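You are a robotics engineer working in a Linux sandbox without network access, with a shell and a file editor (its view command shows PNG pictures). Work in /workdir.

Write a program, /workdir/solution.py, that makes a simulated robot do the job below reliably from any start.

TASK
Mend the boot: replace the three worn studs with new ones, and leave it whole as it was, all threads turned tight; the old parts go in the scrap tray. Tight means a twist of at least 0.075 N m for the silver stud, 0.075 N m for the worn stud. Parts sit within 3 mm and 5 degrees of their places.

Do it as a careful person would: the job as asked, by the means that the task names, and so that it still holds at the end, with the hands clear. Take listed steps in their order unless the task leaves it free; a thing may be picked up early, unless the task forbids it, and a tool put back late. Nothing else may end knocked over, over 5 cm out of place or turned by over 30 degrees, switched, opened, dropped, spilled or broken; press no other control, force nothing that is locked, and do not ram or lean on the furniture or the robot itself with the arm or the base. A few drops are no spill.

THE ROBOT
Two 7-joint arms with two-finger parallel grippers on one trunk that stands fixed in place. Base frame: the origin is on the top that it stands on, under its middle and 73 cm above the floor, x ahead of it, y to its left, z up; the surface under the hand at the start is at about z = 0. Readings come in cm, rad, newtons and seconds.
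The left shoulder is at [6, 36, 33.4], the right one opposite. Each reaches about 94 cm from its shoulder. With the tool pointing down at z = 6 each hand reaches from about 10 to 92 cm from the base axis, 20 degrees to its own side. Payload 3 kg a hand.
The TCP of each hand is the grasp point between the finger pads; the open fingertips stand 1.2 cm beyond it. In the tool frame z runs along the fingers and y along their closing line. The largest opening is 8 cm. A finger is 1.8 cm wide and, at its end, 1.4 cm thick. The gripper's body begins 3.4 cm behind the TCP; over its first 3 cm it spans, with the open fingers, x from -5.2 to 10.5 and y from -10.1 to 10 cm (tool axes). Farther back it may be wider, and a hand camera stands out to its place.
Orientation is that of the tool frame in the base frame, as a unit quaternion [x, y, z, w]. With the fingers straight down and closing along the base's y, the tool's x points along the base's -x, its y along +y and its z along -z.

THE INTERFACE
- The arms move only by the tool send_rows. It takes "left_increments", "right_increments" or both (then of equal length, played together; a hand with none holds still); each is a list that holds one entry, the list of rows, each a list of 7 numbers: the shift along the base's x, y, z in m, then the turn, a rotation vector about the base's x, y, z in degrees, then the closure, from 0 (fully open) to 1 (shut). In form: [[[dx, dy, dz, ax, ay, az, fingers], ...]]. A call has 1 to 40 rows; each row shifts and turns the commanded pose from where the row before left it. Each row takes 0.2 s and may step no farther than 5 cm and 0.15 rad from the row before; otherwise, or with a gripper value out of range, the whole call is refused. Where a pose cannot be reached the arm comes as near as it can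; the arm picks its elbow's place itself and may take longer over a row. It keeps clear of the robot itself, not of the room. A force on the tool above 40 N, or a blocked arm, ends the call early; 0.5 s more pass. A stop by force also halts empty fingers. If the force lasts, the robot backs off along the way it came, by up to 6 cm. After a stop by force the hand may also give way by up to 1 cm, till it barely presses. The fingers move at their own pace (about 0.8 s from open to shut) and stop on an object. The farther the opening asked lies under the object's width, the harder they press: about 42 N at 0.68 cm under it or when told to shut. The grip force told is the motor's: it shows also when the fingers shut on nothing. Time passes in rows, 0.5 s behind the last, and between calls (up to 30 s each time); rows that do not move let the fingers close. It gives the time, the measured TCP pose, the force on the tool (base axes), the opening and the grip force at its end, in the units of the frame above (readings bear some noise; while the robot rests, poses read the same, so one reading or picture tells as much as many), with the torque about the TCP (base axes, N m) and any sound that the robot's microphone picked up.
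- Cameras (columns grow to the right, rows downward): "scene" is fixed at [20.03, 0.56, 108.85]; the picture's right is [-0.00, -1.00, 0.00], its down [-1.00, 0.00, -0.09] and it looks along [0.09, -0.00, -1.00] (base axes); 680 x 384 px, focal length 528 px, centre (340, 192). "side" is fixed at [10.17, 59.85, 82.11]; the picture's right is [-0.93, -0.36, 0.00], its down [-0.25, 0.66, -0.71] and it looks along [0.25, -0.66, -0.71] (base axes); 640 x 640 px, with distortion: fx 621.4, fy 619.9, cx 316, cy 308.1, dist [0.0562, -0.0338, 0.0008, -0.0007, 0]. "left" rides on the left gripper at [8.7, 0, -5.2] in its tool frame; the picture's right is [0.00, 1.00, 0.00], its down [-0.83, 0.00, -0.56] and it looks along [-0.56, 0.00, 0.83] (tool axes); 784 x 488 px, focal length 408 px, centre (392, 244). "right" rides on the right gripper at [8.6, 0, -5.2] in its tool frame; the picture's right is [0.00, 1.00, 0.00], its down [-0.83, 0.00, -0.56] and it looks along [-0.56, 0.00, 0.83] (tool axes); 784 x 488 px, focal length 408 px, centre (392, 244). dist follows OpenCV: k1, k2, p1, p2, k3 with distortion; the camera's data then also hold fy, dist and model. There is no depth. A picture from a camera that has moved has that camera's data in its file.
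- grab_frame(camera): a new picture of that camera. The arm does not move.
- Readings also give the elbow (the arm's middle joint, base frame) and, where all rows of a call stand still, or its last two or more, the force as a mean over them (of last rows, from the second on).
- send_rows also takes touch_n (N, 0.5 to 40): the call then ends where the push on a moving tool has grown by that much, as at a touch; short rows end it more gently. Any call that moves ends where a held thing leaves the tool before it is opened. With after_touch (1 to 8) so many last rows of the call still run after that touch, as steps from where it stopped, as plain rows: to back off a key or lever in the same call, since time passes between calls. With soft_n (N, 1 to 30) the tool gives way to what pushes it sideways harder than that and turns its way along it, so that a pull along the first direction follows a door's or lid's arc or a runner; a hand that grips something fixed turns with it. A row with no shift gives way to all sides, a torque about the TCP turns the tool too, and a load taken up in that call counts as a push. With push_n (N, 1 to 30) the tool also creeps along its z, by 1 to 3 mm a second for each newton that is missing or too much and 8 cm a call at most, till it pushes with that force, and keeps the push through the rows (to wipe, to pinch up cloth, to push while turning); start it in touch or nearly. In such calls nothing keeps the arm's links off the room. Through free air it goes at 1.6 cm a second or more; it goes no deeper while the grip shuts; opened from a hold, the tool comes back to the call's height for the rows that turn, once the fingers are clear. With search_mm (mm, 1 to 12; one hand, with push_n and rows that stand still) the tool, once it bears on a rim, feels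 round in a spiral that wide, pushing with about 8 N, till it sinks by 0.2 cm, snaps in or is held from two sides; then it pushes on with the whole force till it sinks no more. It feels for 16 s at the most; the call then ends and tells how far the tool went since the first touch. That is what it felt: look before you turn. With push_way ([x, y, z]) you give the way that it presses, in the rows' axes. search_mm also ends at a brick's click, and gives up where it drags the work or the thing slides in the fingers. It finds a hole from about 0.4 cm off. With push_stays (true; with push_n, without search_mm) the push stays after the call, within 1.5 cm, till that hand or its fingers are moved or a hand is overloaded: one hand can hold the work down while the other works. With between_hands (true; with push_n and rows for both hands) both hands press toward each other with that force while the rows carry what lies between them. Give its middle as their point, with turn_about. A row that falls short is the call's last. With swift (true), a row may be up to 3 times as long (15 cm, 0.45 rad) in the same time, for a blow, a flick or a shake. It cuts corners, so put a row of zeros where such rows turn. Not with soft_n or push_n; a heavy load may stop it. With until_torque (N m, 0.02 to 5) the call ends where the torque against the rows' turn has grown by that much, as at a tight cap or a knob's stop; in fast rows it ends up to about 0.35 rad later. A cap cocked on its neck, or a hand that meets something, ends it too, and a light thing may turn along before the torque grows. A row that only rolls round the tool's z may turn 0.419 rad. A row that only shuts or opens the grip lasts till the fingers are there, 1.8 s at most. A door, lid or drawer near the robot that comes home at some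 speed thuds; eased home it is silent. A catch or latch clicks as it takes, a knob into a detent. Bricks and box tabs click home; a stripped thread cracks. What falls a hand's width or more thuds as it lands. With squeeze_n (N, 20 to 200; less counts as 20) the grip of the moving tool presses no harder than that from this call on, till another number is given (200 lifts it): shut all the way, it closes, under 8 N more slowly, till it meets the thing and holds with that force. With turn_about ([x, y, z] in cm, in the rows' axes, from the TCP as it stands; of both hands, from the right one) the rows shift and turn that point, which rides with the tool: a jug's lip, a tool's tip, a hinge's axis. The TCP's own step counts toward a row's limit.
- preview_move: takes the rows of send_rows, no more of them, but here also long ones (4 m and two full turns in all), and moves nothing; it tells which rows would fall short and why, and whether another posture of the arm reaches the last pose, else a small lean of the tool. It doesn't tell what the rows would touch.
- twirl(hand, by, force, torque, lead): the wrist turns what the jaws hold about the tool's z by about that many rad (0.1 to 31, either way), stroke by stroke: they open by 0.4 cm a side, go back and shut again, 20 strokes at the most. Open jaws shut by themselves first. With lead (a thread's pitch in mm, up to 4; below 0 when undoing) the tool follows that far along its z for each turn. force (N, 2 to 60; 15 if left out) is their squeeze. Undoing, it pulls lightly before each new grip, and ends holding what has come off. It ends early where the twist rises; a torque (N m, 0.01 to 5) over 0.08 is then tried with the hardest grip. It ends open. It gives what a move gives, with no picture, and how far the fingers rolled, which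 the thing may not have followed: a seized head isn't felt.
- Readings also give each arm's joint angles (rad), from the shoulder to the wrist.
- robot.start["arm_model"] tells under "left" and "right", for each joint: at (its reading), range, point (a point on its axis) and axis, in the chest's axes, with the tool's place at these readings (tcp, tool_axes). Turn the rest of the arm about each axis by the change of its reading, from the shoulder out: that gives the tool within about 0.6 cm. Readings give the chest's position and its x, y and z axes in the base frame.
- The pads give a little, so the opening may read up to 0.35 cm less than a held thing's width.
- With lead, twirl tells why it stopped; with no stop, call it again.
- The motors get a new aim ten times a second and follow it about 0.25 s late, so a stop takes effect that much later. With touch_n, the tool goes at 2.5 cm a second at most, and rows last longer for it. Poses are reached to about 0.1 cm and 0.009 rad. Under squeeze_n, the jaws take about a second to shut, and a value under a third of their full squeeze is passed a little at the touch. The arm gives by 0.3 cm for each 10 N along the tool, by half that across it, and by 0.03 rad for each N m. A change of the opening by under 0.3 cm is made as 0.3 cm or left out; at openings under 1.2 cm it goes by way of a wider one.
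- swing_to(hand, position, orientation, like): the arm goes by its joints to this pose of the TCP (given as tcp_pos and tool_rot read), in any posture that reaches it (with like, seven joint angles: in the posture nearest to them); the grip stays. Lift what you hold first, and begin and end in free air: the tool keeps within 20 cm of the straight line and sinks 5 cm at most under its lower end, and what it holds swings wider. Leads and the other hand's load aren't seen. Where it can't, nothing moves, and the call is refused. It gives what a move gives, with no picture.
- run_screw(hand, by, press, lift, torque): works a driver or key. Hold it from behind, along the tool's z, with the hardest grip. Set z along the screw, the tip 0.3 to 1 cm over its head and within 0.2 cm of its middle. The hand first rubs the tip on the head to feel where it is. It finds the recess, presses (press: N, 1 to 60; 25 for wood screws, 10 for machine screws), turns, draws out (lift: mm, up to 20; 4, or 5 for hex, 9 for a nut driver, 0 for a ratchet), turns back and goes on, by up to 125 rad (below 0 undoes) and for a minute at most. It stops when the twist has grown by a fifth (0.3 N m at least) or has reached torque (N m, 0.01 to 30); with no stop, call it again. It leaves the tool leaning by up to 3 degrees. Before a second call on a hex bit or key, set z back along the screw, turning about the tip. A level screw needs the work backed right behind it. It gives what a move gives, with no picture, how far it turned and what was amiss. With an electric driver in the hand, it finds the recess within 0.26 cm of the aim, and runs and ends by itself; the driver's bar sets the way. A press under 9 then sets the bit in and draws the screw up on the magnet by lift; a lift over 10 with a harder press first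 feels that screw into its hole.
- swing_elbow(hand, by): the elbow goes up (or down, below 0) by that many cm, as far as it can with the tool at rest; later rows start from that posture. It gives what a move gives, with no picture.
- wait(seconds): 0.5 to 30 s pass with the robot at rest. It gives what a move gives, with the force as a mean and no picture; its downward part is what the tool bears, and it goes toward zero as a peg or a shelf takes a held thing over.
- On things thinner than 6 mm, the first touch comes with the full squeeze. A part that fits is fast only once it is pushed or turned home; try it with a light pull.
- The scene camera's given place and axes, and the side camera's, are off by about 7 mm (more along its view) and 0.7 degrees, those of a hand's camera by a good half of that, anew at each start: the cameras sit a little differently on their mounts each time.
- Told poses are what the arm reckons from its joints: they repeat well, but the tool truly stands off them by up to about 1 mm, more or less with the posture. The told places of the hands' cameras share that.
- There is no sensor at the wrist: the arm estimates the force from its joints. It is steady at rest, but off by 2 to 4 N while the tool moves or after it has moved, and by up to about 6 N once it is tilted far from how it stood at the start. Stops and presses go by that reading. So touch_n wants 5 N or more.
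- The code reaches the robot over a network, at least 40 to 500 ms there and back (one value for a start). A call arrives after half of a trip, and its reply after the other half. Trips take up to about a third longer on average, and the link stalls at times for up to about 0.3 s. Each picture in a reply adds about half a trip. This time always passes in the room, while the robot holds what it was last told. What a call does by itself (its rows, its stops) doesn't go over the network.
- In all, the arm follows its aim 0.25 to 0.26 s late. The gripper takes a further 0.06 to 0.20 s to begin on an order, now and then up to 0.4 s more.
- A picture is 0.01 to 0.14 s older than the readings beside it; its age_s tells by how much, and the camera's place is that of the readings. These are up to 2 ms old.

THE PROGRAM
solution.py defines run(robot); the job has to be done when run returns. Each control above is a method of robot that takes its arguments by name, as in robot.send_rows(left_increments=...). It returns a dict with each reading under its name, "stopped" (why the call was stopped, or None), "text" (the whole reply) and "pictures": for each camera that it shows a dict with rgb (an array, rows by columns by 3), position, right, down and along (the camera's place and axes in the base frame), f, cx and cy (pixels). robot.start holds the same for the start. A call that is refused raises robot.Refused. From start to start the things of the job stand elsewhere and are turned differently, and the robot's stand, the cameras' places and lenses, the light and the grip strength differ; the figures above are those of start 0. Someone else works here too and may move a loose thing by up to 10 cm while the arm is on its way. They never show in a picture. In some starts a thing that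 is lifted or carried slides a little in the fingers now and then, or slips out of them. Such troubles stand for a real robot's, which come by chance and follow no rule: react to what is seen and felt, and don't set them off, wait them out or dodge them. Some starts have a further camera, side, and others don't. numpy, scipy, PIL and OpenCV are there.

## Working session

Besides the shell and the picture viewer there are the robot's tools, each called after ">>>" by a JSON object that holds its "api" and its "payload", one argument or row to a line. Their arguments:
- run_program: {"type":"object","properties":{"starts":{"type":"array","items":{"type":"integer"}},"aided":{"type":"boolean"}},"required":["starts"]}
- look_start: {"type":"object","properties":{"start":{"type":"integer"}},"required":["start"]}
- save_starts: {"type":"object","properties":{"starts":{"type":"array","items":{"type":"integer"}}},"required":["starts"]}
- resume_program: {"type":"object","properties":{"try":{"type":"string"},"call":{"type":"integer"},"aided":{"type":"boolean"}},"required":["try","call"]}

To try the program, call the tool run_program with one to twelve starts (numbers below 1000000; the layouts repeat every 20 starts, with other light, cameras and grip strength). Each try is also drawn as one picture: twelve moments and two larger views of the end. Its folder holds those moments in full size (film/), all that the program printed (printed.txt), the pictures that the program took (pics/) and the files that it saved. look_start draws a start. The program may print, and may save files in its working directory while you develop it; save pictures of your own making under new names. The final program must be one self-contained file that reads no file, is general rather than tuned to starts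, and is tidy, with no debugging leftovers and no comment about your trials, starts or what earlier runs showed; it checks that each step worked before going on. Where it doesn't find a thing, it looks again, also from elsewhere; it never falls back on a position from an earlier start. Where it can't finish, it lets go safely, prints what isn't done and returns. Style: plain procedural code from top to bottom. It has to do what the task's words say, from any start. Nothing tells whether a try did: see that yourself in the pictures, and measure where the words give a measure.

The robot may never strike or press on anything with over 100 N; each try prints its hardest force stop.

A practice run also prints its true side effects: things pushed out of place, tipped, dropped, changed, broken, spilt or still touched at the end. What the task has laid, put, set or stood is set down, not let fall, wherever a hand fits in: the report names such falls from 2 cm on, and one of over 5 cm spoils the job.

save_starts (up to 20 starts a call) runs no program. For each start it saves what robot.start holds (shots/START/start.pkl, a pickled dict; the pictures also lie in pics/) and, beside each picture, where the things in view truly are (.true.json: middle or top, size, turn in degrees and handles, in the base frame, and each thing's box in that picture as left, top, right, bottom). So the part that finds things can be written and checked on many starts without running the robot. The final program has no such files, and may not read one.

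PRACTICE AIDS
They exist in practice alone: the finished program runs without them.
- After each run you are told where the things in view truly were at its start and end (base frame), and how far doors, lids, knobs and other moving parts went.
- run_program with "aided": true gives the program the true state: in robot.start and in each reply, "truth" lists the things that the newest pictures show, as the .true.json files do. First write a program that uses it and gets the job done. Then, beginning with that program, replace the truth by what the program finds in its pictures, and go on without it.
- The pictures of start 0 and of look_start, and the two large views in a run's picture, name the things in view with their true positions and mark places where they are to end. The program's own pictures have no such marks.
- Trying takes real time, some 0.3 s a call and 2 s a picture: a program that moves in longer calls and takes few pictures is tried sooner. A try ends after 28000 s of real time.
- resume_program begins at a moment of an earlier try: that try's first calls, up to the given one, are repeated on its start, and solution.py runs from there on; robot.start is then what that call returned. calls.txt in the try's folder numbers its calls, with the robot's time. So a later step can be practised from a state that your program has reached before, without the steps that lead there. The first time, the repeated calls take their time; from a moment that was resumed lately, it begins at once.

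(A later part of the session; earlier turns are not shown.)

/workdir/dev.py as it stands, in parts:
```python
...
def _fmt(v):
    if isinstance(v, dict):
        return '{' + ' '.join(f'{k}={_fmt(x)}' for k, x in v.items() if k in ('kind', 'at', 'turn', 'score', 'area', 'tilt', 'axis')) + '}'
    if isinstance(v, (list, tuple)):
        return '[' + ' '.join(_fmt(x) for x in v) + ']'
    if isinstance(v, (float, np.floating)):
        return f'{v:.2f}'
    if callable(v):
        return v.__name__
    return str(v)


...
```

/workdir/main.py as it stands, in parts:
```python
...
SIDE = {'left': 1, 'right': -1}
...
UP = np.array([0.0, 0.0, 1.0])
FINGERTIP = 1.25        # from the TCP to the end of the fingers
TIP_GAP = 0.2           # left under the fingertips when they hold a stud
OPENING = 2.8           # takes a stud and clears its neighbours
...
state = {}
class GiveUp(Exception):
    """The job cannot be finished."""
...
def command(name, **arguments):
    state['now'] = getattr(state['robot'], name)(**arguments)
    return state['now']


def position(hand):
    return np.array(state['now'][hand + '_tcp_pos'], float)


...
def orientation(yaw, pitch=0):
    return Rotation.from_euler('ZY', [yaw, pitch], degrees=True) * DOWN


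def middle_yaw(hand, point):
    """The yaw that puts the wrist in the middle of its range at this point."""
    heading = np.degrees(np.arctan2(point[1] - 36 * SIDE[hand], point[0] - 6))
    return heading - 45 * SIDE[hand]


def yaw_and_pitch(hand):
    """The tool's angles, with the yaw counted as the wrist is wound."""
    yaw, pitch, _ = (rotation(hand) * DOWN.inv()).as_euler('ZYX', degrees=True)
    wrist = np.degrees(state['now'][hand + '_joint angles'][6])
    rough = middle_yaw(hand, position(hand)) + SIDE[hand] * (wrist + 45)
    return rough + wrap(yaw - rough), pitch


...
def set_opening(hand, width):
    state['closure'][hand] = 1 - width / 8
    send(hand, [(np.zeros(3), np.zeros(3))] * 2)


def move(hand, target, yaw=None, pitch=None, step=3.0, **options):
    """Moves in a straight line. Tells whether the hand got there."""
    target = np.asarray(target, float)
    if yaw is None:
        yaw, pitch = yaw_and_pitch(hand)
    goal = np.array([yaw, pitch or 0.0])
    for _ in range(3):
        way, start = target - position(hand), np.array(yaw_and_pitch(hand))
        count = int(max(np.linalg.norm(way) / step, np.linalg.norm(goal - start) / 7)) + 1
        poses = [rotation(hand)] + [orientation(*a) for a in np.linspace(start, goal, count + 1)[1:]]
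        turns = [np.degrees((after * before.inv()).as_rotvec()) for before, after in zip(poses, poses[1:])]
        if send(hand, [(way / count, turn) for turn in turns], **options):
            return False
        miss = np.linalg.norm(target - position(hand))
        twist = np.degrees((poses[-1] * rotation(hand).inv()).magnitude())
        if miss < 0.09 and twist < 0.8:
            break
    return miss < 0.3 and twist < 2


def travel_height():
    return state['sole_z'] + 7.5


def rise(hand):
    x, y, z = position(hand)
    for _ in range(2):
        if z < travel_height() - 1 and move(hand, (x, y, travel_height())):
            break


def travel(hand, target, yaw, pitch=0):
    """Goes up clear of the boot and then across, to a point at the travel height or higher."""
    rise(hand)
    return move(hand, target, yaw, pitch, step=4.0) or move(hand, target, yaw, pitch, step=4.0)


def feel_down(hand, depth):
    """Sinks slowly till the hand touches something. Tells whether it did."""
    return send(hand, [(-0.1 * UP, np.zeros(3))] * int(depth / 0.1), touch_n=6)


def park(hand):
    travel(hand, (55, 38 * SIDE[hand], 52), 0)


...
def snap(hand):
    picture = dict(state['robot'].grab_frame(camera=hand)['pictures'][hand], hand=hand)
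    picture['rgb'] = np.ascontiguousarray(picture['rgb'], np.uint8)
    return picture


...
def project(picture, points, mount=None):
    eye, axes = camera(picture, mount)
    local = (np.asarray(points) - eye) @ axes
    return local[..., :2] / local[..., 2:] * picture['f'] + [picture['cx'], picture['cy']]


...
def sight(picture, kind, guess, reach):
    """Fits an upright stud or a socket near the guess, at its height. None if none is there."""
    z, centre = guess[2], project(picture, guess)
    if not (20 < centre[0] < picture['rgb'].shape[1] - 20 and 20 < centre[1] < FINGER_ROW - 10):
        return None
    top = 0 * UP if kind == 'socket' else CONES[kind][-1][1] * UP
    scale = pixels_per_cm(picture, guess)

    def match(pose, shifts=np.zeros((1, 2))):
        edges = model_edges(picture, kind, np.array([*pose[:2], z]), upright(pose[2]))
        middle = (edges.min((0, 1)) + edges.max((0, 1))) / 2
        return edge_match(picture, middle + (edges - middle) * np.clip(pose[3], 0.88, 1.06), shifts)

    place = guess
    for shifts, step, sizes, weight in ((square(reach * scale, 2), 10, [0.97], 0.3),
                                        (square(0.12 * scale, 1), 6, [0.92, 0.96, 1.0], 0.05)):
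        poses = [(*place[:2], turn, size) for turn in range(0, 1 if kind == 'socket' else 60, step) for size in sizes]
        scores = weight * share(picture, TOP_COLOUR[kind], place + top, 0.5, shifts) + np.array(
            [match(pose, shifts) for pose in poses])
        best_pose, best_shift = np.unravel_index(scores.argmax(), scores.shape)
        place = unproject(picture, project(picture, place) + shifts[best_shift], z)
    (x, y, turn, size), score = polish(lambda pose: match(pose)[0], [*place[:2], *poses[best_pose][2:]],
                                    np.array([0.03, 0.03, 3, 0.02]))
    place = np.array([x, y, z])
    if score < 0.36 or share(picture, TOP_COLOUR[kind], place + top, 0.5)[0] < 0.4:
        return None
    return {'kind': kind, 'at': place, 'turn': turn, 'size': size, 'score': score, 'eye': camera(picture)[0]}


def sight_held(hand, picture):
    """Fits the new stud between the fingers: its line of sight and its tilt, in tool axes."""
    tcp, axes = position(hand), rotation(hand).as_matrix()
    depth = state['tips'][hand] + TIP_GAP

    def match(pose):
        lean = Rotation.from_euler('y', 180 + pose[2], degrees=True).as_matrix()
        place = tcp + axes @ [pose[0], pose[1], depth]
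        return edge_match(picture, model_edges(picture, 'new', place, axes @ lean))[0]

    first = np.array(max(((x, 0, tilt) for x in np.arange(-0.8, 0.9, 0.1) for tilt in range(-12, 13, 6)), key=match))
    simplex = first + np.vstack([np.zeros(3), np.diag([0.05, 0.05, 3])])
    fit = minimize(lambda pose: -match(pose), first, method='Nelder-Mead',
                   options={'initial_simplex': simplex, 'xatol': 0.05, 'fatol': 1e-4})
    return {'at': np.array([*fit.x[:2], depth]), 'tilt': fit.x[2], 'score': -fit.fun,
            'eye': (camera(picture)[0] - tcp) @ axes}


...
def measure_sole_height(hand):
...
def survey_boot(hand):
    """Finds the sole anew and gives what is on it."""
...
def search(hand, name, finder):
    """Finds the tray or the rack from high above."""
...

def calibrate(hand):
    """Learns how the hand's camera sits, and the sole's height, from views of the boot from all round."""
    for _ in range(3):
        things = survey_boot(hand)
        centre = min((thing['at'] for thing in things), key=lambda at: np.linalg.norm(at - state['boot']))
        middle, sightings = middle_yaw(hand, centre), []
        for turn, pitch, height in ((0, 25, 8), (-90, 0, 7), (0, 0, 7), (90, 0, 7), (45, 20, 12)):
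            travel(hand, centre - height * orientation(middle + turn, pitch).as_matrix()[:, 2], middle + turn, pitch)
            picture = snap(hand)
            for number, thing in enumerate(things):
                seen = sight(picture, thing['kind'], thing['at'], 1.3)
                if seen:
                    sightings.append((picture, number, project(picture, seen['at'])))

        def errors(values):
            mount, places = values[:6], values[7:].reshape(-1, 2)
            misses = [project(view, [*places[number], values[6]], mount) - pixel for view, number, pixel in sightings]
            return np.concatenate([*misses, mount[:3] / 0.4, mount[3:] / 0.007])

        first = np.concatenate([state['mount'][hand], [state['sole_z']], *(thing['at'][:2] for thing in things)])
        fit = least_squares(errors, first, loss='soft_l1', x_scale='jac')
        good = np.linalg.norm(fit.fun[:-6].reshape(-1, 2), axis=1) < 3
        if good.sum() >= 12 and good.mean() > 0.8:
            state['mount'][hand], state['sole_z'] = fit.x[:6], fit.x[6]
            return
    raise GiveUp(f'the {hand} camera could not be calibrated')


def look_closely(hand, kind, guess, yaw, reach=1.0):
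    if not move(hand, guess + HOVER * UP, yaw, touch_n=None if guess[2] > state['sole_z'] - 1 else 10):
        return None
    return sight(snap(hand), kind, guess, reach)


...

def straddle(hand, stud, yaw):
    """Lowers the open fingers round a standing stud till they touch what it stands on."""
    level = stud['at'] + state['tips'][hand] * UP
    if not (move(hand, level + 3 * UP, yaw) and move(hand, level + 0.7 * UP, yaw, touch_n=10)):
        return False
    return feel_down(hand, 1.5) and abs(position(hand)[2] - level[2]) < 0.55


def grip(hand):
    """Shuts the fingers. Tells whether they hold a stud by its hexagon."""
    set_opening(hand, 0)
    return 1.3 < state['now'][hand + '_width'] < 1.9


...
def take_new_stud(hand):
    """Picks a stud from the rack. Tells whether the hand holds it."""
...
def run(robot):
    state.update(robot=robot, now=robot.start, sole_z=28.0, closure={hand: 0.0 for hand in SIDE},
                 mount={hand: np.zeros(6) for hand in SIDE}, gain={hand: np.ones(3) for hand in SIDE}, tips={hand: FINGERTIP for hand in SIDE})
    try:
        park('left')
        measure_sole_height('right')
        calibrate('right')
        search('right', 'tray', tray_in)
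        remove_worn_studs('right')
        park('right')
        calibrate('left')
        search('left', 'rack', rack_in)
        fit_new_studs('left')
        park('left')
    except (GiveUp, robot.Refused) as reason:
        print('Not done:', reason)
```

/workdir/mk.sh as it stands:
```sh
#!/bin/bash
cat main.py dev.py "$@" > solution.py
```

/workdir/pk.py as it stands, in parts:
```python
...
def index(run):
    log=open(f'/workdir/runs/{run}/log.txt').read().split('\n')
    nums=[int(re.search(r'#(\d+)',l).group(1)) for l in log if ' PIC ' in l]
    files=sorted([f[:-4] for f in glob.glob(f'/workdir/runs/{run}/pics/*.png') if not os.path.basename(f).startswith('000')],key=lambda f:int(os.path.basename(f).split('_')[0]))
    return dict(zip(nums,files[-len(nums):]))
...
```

View /workdir/tmp/a.png

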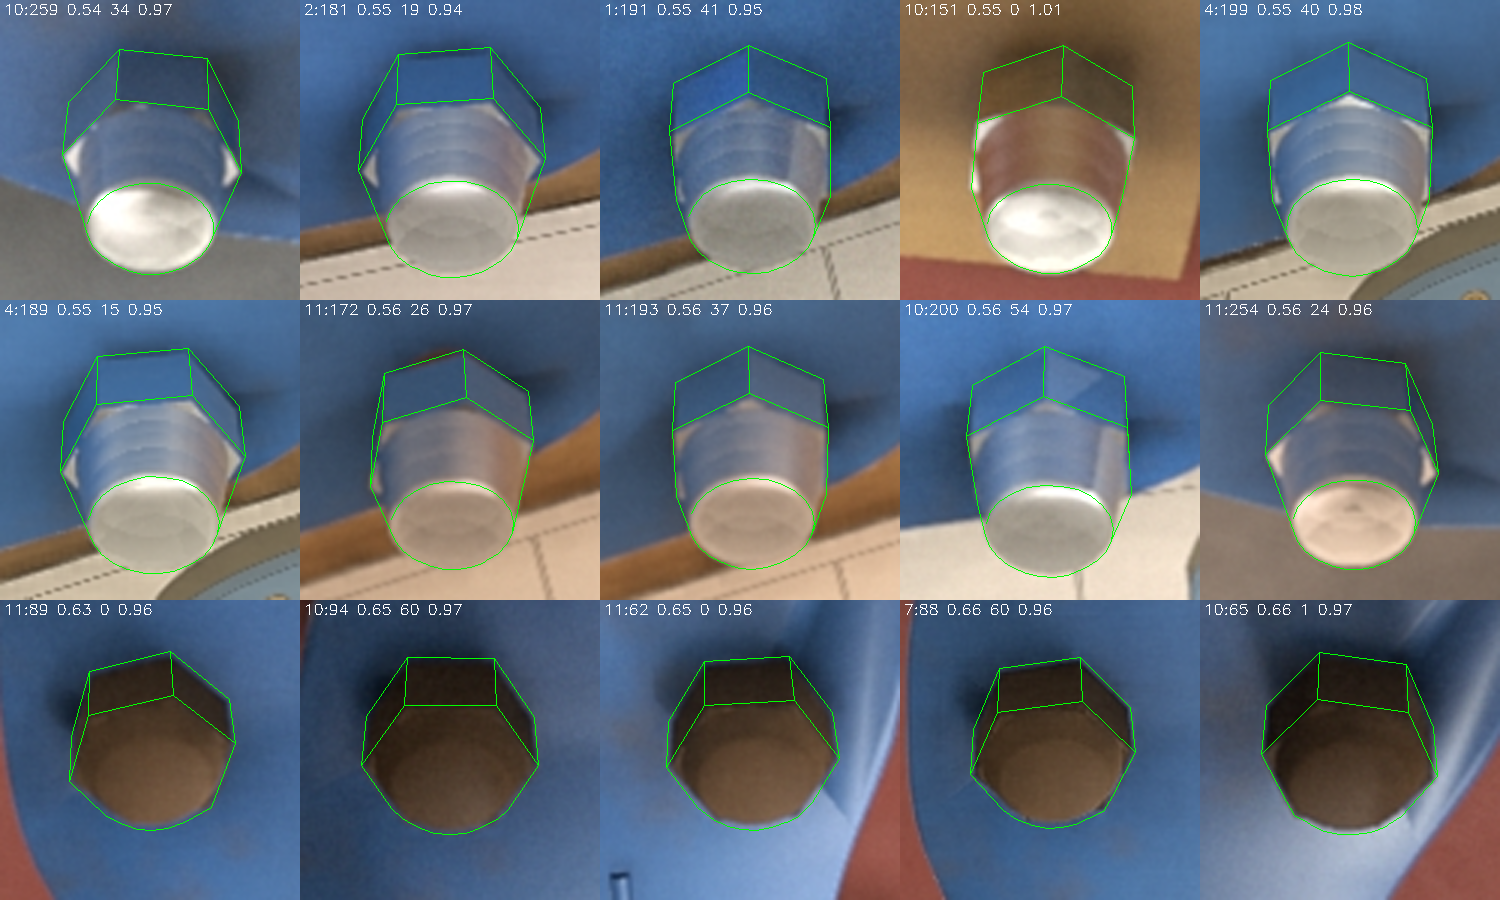

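```bash
cd /workdir; python3 - <<'E'
s=open('main.py').read()
s=s.replace("if score < 0.36 or","if score < 0.42 or")
s=s.replace("if miss < 0.09 and twist < 0.8:","if miss < 0.14 and twist < 1:")
s=s.replace("state['tips'][hand]","FINGERTIP").replace(", tips={hand: FINGERTIP for hand in SIDE}","")
a=s.index("def calibrate(hand):"); b=s.index("def look_closely(")
s=s[:a]+'''def fit_mount(hand, things, sightings, felt_z=None):
    """Finds the camera mount and the places of the things that best explain the sightings."""
    def errors(values):
        mount, z, places = values[:6], values[6], values[7:].reshape(-1, 2)
        misses = [project(view, [*places[number], z], mount) - pixel for view, number, pixel in sightings]
        return np.concatenate([*misses, mount[:3] / 0.4, mount[3:] / 0.007, [(z - felt_z) / 0.01 if felt_z else 0]])

    first = np.concatenate([state['mount'][hand], [felt_z or state['sole_z']], *(thing['at'][:2] for thing in things)])
    fit = least_squares(errors, first, loss='soft_l1', x_scale='jac')
    good = np.linalg.norm(fit.fun[:-7].reshape(-1, 2), axis=1) < 3
    if good.sum() < 12 or good.mean() < 0.8:
        return False
    state['mount'][hand], state['sole_z'] = fit.x[:6], fit.x[6]
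    for thing, place in zip(things, fit.x[7:].reshape(-1, 2)):
        thing['at'] = np.array([*place, state['sole_z']])
    return True


def calibrate(hand):
    """Learns how the hand's camera sits from views of the sole from all round and a touch on it."""
    set_opening(hand, OPENING)
    for _ in range(3):
        things = survey_boot(hand)
        pivot = min(things, key=lambda thing: np.linalg.norm(thing['at'] - state['boot']))
        middle, sightings = middle_yaw(hand, pivot['at']), []
        for turn, pitch, height in ((0, 25, 8), (-90, 0, 7), (0, 0, 7), (90, 0, 7), (45, 20, 12)):
            pointing = orientation(middle + turn, pitch).as_matrix()[:, 2]
            travel(hand, pivot['at'] - height * pointing, middle + turn, pitch)
            picture = snap(hand)
            for number, thing in enumerate(things):
                seen = sight(picture, thing['kind'], thing['at'], 1.3)
                if seen:
                    sightings.append((picture, number, project(picture, seen['at'])))
        if (fit_mount(hand, things, sightings) and look_closely(hand, pivot['kind'], pivot['at'], middle, 0.4)
                and straddle(hand, pivot['at'], middle, 1.0)
                and fit_mount(hand, things, sightings, position(hand)[2] - FINGERTIP)):
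            return
    raise GiveUp(f'the {hand} camera could not be calibrated')


'''+s[b:]
a=s.index("def straddle("); b=s.index("def grip(")
s=s[:a]+'''def straddle(hand, place, yaw, leeway=0.55):
    """Lowers the open fingers round a stud till they touch what it stands on, at about the height expected."""
    level = place + FINGERTIP * UP
    if not (move(hand, level + 3 * UP, yaw) and move(hand, level + (leeway + 0.15) * UP, yaw, touch_n=10)):
        return False
    return feel_down(hand, 2 * leeway + 0.4) and abs(position(hand)[2] - level[2]) < leeway


'''+s[b:]
s=s.replace("straddle(hand, stud, ","straddle(hand, stud['at'], ")
open('main.py','w').write(s)
E
sed -i "s/'tilt', 'axis')/'tilt', 'axis', 'size')/" dev.py
cat > tmp/exp1.py <<'E'


def _truth(r, kind='stud'):
    return [(t['name'][0], t['centre'], t['tilt'], t['yaw']) for t in r['truth'] if 'stud' in t['name']]


def dev_run(robot):
    state.update(robot=robot, now=robot.start, sole_z=28.0, closure={hand: 0.0 for hand in SIDE},
                 mount={hand: np.zeros(6) for hand in SIDE}, gain={hand: np.ones(3) for hand in SIDE})
    rng = np.random.default_rng(int(abs(robot.start['left_tcp_pos'][0] * 100 + robot.start['pictures']['left']['rgb'].sum() % 1000)))
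    h = 'left'
    park('right')
    measure_sole_height(h)
    calibrate(h)
    search(h, 'rack', rack_in)
    for k in range(3):
        if not take_new_stud(h):
            continue
        p = position(h); yaw = yaw_and_pitch(h)[0]
        u = rng.uniform(0, 1)
        if u < 0.5:
            move(h, p + [0, 0, u * 36])
        else:
            rise(h); t = (u - 0.5) * 2
            goal = np.array([*(state['boot'][:2] + [rng.uniform(-3, 3), 9]), travel_height()])
            move(h, position(h) * (1 - t) + goal * t)
        p = position(h)
        set_opening(h, 1.9)
        r = command('wait', seconds=3)
        rise(h)
        travel(h, [35, p[1] - 4, 40], 0, 20)
        r = robot.grab_frame(camera=h)
        print('DROP', k, p, [t for t in _truth(r) if t[0] == 's' and (t[2] > 3 or t[1][2] not in (3.0, 17.3))], file=_logf)
    for y in (-18, 0, 18):
        travel(h, [35, y, 40], 0, 20)
        robot.grab_frame(camera=h)
E
./mk.sh tmp/exp1.py
```

```text
(no output)
```

>>> {"api": "run_program", "payload": {
  "starts": [6,10,11,12,13,14,15,16],
  "aided": true
}}

```text
start 6: the program ran to its end; ended at 160 s after 95 calls; force stops 0; side effects: none; picture: runs/010_start6/film.png
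truly, at the start (base frame, cm): silver stud middle [32.4, 4.3, 17.3], turned -90.0 degrees; silver stud middle [27.0, -29.0, 3.0], turned -90.0 degrees; silver stud middle [33.0, -29.0, 3.0], turned -90.0 degrees; silver stud middle [37.5, -8.3, 17.3], turned -90.0 degrees; silver stud middle [32.3, -14.1, 17.3], turned -90.0 degrees; silver stud middle [39.0, -29.0, 3.0], turned -90.0 degrees; worn stud middle [36.7, 4.3, 17.0], turned -90.0 degrees; worn stud middle [31.6, -8.3, 17.0], turned -90.0 degrees; worn stud middle [37.4, -14.1, 17.0], turned -90.0 degrees; scrap tray top [32.0, 19.5, 1.6], turned -90.0 degrees; football boot leaflet middle [62.9, -4.2, 13.3], turned -87.0 degrees; mounted football boot middle [34.5, -5.4, 9.0], turned -90.0 degrees
truly, at the end (base frame, cm): silver stud middle [32.4, 4.3, 17.3], turned -90.0 degrees; silver stud middle [26.5, -22.3, 2.0], turned 94.0 degrees; silver stud middle [35.1, -11.0, 17.5], turned 129.0 degrees; silver stud middle [37.5, -8.3, 17.3], turned -90.0 degrees; silver stud middle [32.3, -14.1, 17.3], turned -90.0 degrees; silver stud middle [40.2, -33.4, 2.0], turned -11.0 degrees; worn stud middle [36.7, 4.3, 17.0], turned -90.0 degrees; worn stud middle [31.6, -8.3, 17.0], turned -90.0 degrees; worn stud middle [37.4, -14.1, 17.0], turned -90.0 degrees; scrap tray top [32.0, 19.5, 1.6], turned -90.0 degrees; mounted football boot middle [34.5, -5.5, 9.0], turned -90.0 degrees; scrap tray middle [32.0, 19.5, 2.5], turned -90.0 degrees
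end 159.7 cpu 8

start 10: the program ran to its end; ended at 182 s after 90 calls; force stops 0; side effects: none; picture: runs/010_start10/film.png
truly, at the start (base frame, cm): silver stud middle [32.4, 14.3, 17.3], turned -90.0 degrees; silver stud middle [27.0, -19.0, 3.0], turned -90.0 degrees; silver stud middle [33.0, -19.0, 3.0], turned -90.0 degrees; silver stud middle [37.5, 1.7, 17.3], turned -90.0 degrees; silver stud middle [32.3, -4.1, 17.3], turned -90.0 degrees; silver stud middle [39.0, -19.0, 3.0], turned -90.0 degrees; worn stud middle [36.7, 14.3, 17.0], turned -90.0 degrees; worn stud middle [31.6, 1.7, 17.0], turned -90.0 degrees; worn stud middle [37.4, -4.1, 17.0], turned -90.0 degrees; scrap tray top [32.0, 29.5, 1.6], turned -90.0 degrees; football boot leaflet middle [62.5, 4.8, 13.3], turned -89.0 degrees; mounted football boot middle [34.5, 4.6, 9.0], turned -90.0 degrees; scrap tray middle [32.0, 29.5, 2.5], turned -90.0 degrees; red work board middle [35.0, 4.5, 1.2], turned -90.0 degrees
truly, at the end (base frame, cm): silver stud middle [32.4, 14.3, 17.3], turned -90.0 degrees; silver stud middle [29.9, -6.4, 2.4], turned -89.0 degrees; silver stud middle [33.0, -19.0, 3.0], turned -88.0 degrees; silver stud middle [37.5, 1.7, 17.3], turned -90.0 degrees; silver stud middle [32.3, -4.1, 17.3], turned -90.0 degrees; silver stud middle [39.0, -19.0, 3.0], turned -90.0 degrees; worn stud middle [36.7, 14.3, 17.0], turned -90.0 degrees; worn stud middle [31.6, 1.7, 17.0], turned -90.0 degrees; worn stud middle [37.4, -4.1, 17.0], turned -90.0 degrees; scrap tray top [32.0, 29.5, 1.6], turned -90.0 degrees; mounted football boot middle [34.5, 4.5, 9.0], turned -90.0 degrees; scrap tray middle [32.0, 29.5, 2.5], turned -90.0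 degrees; red work board middle [35.0, 4.5, 1.2], turned -90.0 degrees; football boot leaflet middle [62.5, 4.8, 13.3], turned -89.0 degrees
end 180.9 cpu 7

start 11: the program ran to its end; ended at 197 s after 96 calls; force stops 0; side effects: none; picture: runs/010_start11/film.png
truly, at the start (base frame, cm): silver stud middle [32.4, -0.7, 17.3], turned -90.0 degrees; silver stud middle [27.0, -34.0, 3.0], turned -90.0 degrees; silver stud middle [33.0, -34.0, 3.0], turned -90.0 degrees; silver stud middle [37.5, -13.3, 17.3], turned -90.0 degrees; silver stud middle [32.3, -19.1, 17.3], turned -90.0 degrees; silver stud middle [39.0, -34.0, 3.0], turned -90.0 degrees; worn stud middle [36.7, -0.7, 17.0], turned -90.0 degrees; worn stud middle [31.6, -13.3, 17.0], turned -90.0 degrees; worn stud middle [37.4, -19.1, 17.0], turned -90.0 degrees; scrap tray top [32.0, 14.5, 1.6], turned -90.0 degrees; mounted football boot middle [34.5, -10.4, 9.0], turned -90.0 degrees; football boot leaflet middle [64.1, -12.4, 13.3], turned -90.0 degrees; scrap tray middle [32.0, 14.5, 2.5], turned -90.0 degrees; red work board middle [35.0, -10.5, 1.2], turned -90.0 degrees
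truly, at the end (base frame, cm): silver stud middle [32.4, -0.7, 17.3], turned -90.0 degrees; silver stud middle [33.4, -12.1, 17.9], turned -97.0 degrees; silver stud middle [30.0, -23.0, 2.0], turned 32.0 degrees; silver stud middle [37.5, -13.3, 17.3], turned -90.0 degrees; silver stud middle [32.3, -19.1, 17.3], turned -90.0 degrees; silver stud middle [53.3, -7.4, 0.8], turned 144.0 degrees; worn stud middle [36.7, -0.7, 17.0], turned -90.0 degrees; worn stud middle [31.6, -13.3, 17.0], turned -90.0 degrees; worn stud middle [37.4, -19.1, 17.0], turned -90.0 degrees; scrap tray top [32.0, 14.5, 1.6], turned -90.0 degrees; scrap tray middle [32.0, 14.5, 2.5], turned -90.0 degrees; mounted football boot middle [34.5, -10.4, 9.0], turned -90.0 degrees
end 196.2 cpu 8

start 12: the program ran to its end; ended at 182 s after 90 calls; force stops 0; side effects: none; picture: runs/010_start12/film.png
truly, at the start (base frame, cm): silver stud middle [32.4, 14.3, 17.3], turned -90.0 degrees; silver stud middle [27.0, -19.0, 3.0], turned -90.0 degrees; silver stud middle [33.0, -19.0, 3.0], turned -90.0 degrees; silver stud middle [37.5, 1.7, 17.3], turned -90.0 degrees; silver stud middle [32.3, -4.1, 17.3], turned -90.0 degrees; silver stud middle [39.0, -19.0, 3.0], turned -90.0 degrees; worn stud middle [36.7, 14.3, 17.0], turned -90.0 degrees; worn stud middle [31.6, 1.7, 17.0], turned -90.0 degrees; worn stud middle [37.4, -4.1, 17.0], turned -90.0 degrees; scrap tray top [32.0, 29.5, 1.6], turned -90.0 degrees; mounted football boot middle [34.5, 4.6, 9.0], turned -90.0 degrees; football boot leaflet middle [62.7, 12.9, 13.3], turned -91.0 degrees; scrap tray middle [32.0, 29.5, 2.5], turned -90.0 degrees
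truly, at the end (base frame, cm): silver stud middle [32.4, 14.3, 17.3], turned -90.0 degrees; silver stud middle [32.5, 9.8, 17.9], turned -90.0 degrees; silver stud middle [33.0, -23.1, 2.0], turned 90.0 degrees; silver stud middle [37.5, 1.7, 17.3], turned -90.0 degrees; silver stud middle [32.3, -4.1, 17.3], turned -90.0 degrees; silver stud middle [44.9, -3.9, 2.0], turned -41.0 degrees; worn stud middle [36.7, 14.3, 17.0], turned -90.0 degrees; worn stud middle [31.6, 1.7, 17.0], turned -90.0 degrees; worn stud middle [37.4, -4.1, 17.0], turned -90.0 degrees; scrap tray top [32.0, 29.5, 1.6], turned -90.0 degrees; mounted football boot middle [34.5, 4.5, 9.0], turned -90.0 degrees; scrap tray middle [32.0, 29.5, 2.5], turned -90.0 degrees; red work board middle [35.0, 4.5, 1.2], turned -90.0 degrees; football boot leaflet middle [62.7, 12.9, 13.3], turned -91.0 degrees
end 181.2 cpu 7

start 13: the program ran to its end; ended at 152 s after 91 calls; force stops 0; side effects: none; picture: runs/010_start13/film.png
truly, at the start (base frame, cm): silver stud middle [32.4, 4.3, 17.3], turned -90.0 degrees; silver stud middle [27.0, -29.0, 3.0], turned -90.0 degrees; silver stud middle [33.0, -29.0, 3.0], turned -90.0 degrees; silver stud middle [37.5, -8.3, 17.3], turned -90.0 degrees; silver stud middle [32.3, -14.1, 17.3], turned -90.0 degrees; silver stud middle [39.0, -29.0, 3.0], turned -90.0 degrees; worn stud middle [36.7, 4.3, 17.0], turned -90.0 degrees; worn stud middle [31.6, -8.3, 17.0], turned -90.0 degrees; worn stud middle [37.4, -14.1, 17.0], turned -90.0 degrees; scrap tray top [32.0, 19.5, 1.6], turned -90.0 degrees; mounted football boot middle [34.5, -5.4, 9.0], turned -90.0 degrees; football boot leaflet middle [62.7, -5.2, 13.3],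 turned -88.0 degrees; red work board middle [35.0, -5.5, 1.2], turned -90.0 degrees
truly, at the end (base frame, cm): silver stud middle [32.4, 4.3, 17.3], turned -90.0 degrees; silver stud middle [16.5, -0.4, 0.8], turned -173.0 degrees; silver stud middle [32.7, -25.4, 2.4], turned -98.0 degrees; silver stud middle [37.5, -8.3, 17.3], turned -90.0 degrees; silver stud middle [32.3, -14.1, 17.3], turned -90.0 degrees; silver stud middle [43.4, -6.5, 2.0], turned 160.0 degrees; worn stud middle [36.7, 4.3, 17.0], turned -90.0 degrees; worn stud middle [31.6, -8.3, 17.0], turned -90.0 degrees; worn stud middle [37.4, -14.1, 17.0], turned -90.0 degrees; scrap tray top [32.0, 19.5, 1.6], turned -90.0 degrees; mounted football boot middle [34.5, -5.5, 9.0], turned -90.0 degrees; scrap tray middle [32.0, 19.5, 2.5], turned -90.0 degrees
end 151.9 cpu 7

start 14: the program ran to its end; ended at 167 s after 97 calls; force stops 0; side effects: none; picture: runs/010_start14/film.png
truly, at the start (base frame, cm): silver stud middle [32.3, 4.3, 17.3], turned -90.0 degrees; silver stud middle [27.0, -29.0, 3.0], turned -90.0 degrees; silver stud middle [33.0, -29.0, 3.0], turned -90.0 degrees; silver stud middle [37.5, -8.3, 17.3], turned -90.0 degrees; silver stud middle [32.3, -14.1, 17.3], turned -90.0 degrees; silver stud middle [39.0, -29.0, 3.0], turned -90.0 degrees; worn stud middle [36.6, 4.3, 17.0], turned -90.0 degrees; worn stud middle [31.6, -8.3, 17.0], turned -90.0 degrees; worn stud middle [37.4, -14.1, 17.0], turned -90.0 degrees; scrap tray top [32.0, 19.5, 1.6], turned -90.0 degrees; football boot leaflet middle [62.7, -3.5, 13.3], turned -91.0 degrees; mounted football boot middle [34.5, -5.4, 9.0], turned -90.0 degrees
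truly, at the end (base frame, cm): silver stud middle [32.3, 4.3, 17.3], turned -90.0 degrees; silver stud middle [37.1, 1.4, 17.5], turned 17.0 degrees; silver stud middle [34.0, -21.5, 2.0], turned 150.0 degrees; silver stud middle [37.5, -8.3, 17.3], turned -90.0 degrees; silver stud middle [32.3, -14.1, 17.3], turned -90.0 degrees; silver stud middle [40.5, -24.5, 2.0], turned 24.0 degrees; worn stud middle [36.6, 4.3, 17.0], turned -90.0 degrees; worn stud middle [31.6, -8.3, 17.0], turned -90.0 degrees; worn stud middle [37.4, -14.1, 17.0], turned -90.0 degrees; scrap tray top [32.0, 19.5, 1.6], turned -90.0 degrees; mounted football boot middle [34.5, -5.4, 9.0], turned -90.0 degrees; scrap tray middle [32.0, 19.5, 2.5], turned -90.0 degrees
end 166.4 cpu 8

start 15: the program ran to its end; ended at 159 s after 94 calls; force stops 0; side effects: none; picture: runs/010_start15/film.png
truly, at the start (base frame, cm): silver stud middle [32.4, 4.3, 17.3], turned -90.0 degrees; silver stud middle [27.0, -29.0, 3.0], turned -90.0 degrees; silver stud middle [33.0, -29.0, 3.0], turned -90.0 degrees; silver stud middle [37.5, -8.3, 17.3], turned -90.0 degrees; silver stud middle [32.3, -14.1, 17.3], turned -90.0 degrees; silver stud middle [39.0, -29.0, 3.0], turned -90.0 degrees; worn stud middle [36.7, 4.3, 17.0], turned -90.0 degrees; worn stud middle [31.6, -8.3, 17.0], turned -90.0 degrees; worn stud middle [37.4, -14.1, 17.0], turned -90.0 degrees; scrap tray top [32.0, 19.5, 1.6], turned -90.0 degrees; football boot leaflet middle [63.6, -4.2, 13.3], turned -90.0 degrees; mounted football boot middle [34.5, -5.4, 9.0], turned -90.0 degrees
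truly, at the end (base frame, cm): silver stud middle [32.4, 4.3, 17.3], turned -90.0 degrees; silver stud middle [17.2, -25.4, 0.8], turned -132.0 degrees; silver stud middle [32.0, -2.0, 17.5], turned -114.0 degrees; silver stud middle [37.5, -8.3, 17.3], turned -90.0 degrees; silver stud middle [32.3, -14.1, 17.3], turned -90.0 degrees; silver stud middle [39.0, -29.0, 3.0], turned -90.0 degrees; worn stud middle [36.7, 4.3, 17.0], turned -90.0 degrees; worn stud middle [31.6, -8.3, 17.0], turned -90.0 degrees; worn stud middle [37.4, -14.1, 17.0], turned -90.0 degrees; scrap tray top [32.0, 19.5, 1.6], turned -90.0 degrees; mounted football boot middle [34.5, -5.5, 9.0], turned -90.0 degrees; scrap tray middle [32.0, 19.5, 2.5], turned -90.0 degrees
end 158.8 cpu 8

start 16: the program ran to its end; ended at 132 s after 74 calls; force stops 0; side effects: none; picture: runs/010_start16/film.png
truly, at the start (base frame, cm): silver stud middle [32.4, 4.3, 17.3], turned -90.0 degrees; silver stud middle [27.0, -29.0, 3.0], turned -90.0 degrees; silver stud middle [33.0, -29.0, 3.0], turned -90.0 degrees; silver stud middle [37.5, -8.3, 17.3], turned -90.0 degrees; silver stud middle [32.3, -14.1, 17.3], turned -90.0 degrees; silver stud middle [39.0, -29.0, 3.0], turned -90.0 degrees; worn stud middle [36.7, 4.3, 17.0], turned -90.0 degrees; worn stud middle [31.6, -8.3, 17.0], turned -90.0 degrees; worn stud middle [37.4, -14.1, 17.0], turned -90.0 degrees; scrap tray top [32.0, 19.5, 1.6], turned -90.0 degrees; football boot leaflet middle [63.1, 0.4, 13.3], turned -87.0 degrees; mounted football boot middle [34.5, -5.4, 9.0], turned -90.0 degrees; scrap tray middle [32.0, 19.5, 2.5], turned -90.0 degrees; red work board middle [35.0, -5.5, 1.2], turned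 -90.0 degrees
truly, at the end (base frame, cm): silver stud middle [32.4, 4.3, 17.3], turned -90.0 degrees; silver stud middle [30.1, -28.6, 3.2], turned -113.0 degrees; silver stud middle [33.0, -29.0, 3.0], turned -90.0 degrees; silver stud middle [37.5, -8.3, 17.3], turned -90.0 degrees; silver stud middle [32.3, -14.1, 17.3], turned -90.0 degrees; silver stud middle [39.0, -29.0, 3.0], turned -90.0 degrees; worn stud middle [36.7, 4.3, 17.0], turned -90.0 degrees; worn stud middle [31.6, -8.3, 17.0], turned -90.0 degrees; worn stud middle [37.4, -14.1, 17.0], turned -90.0 degrees; scrap tray top [32.0, 19.5, 1.6], turned -90.0 degrees; mounted football boot middle [34.5, -5.5, 9.0], turned -90.0 degrees; scrap tray middle [32.0, 19.5, 2.5], turned -90.0 degrees
end 131.5 cpu 7
```

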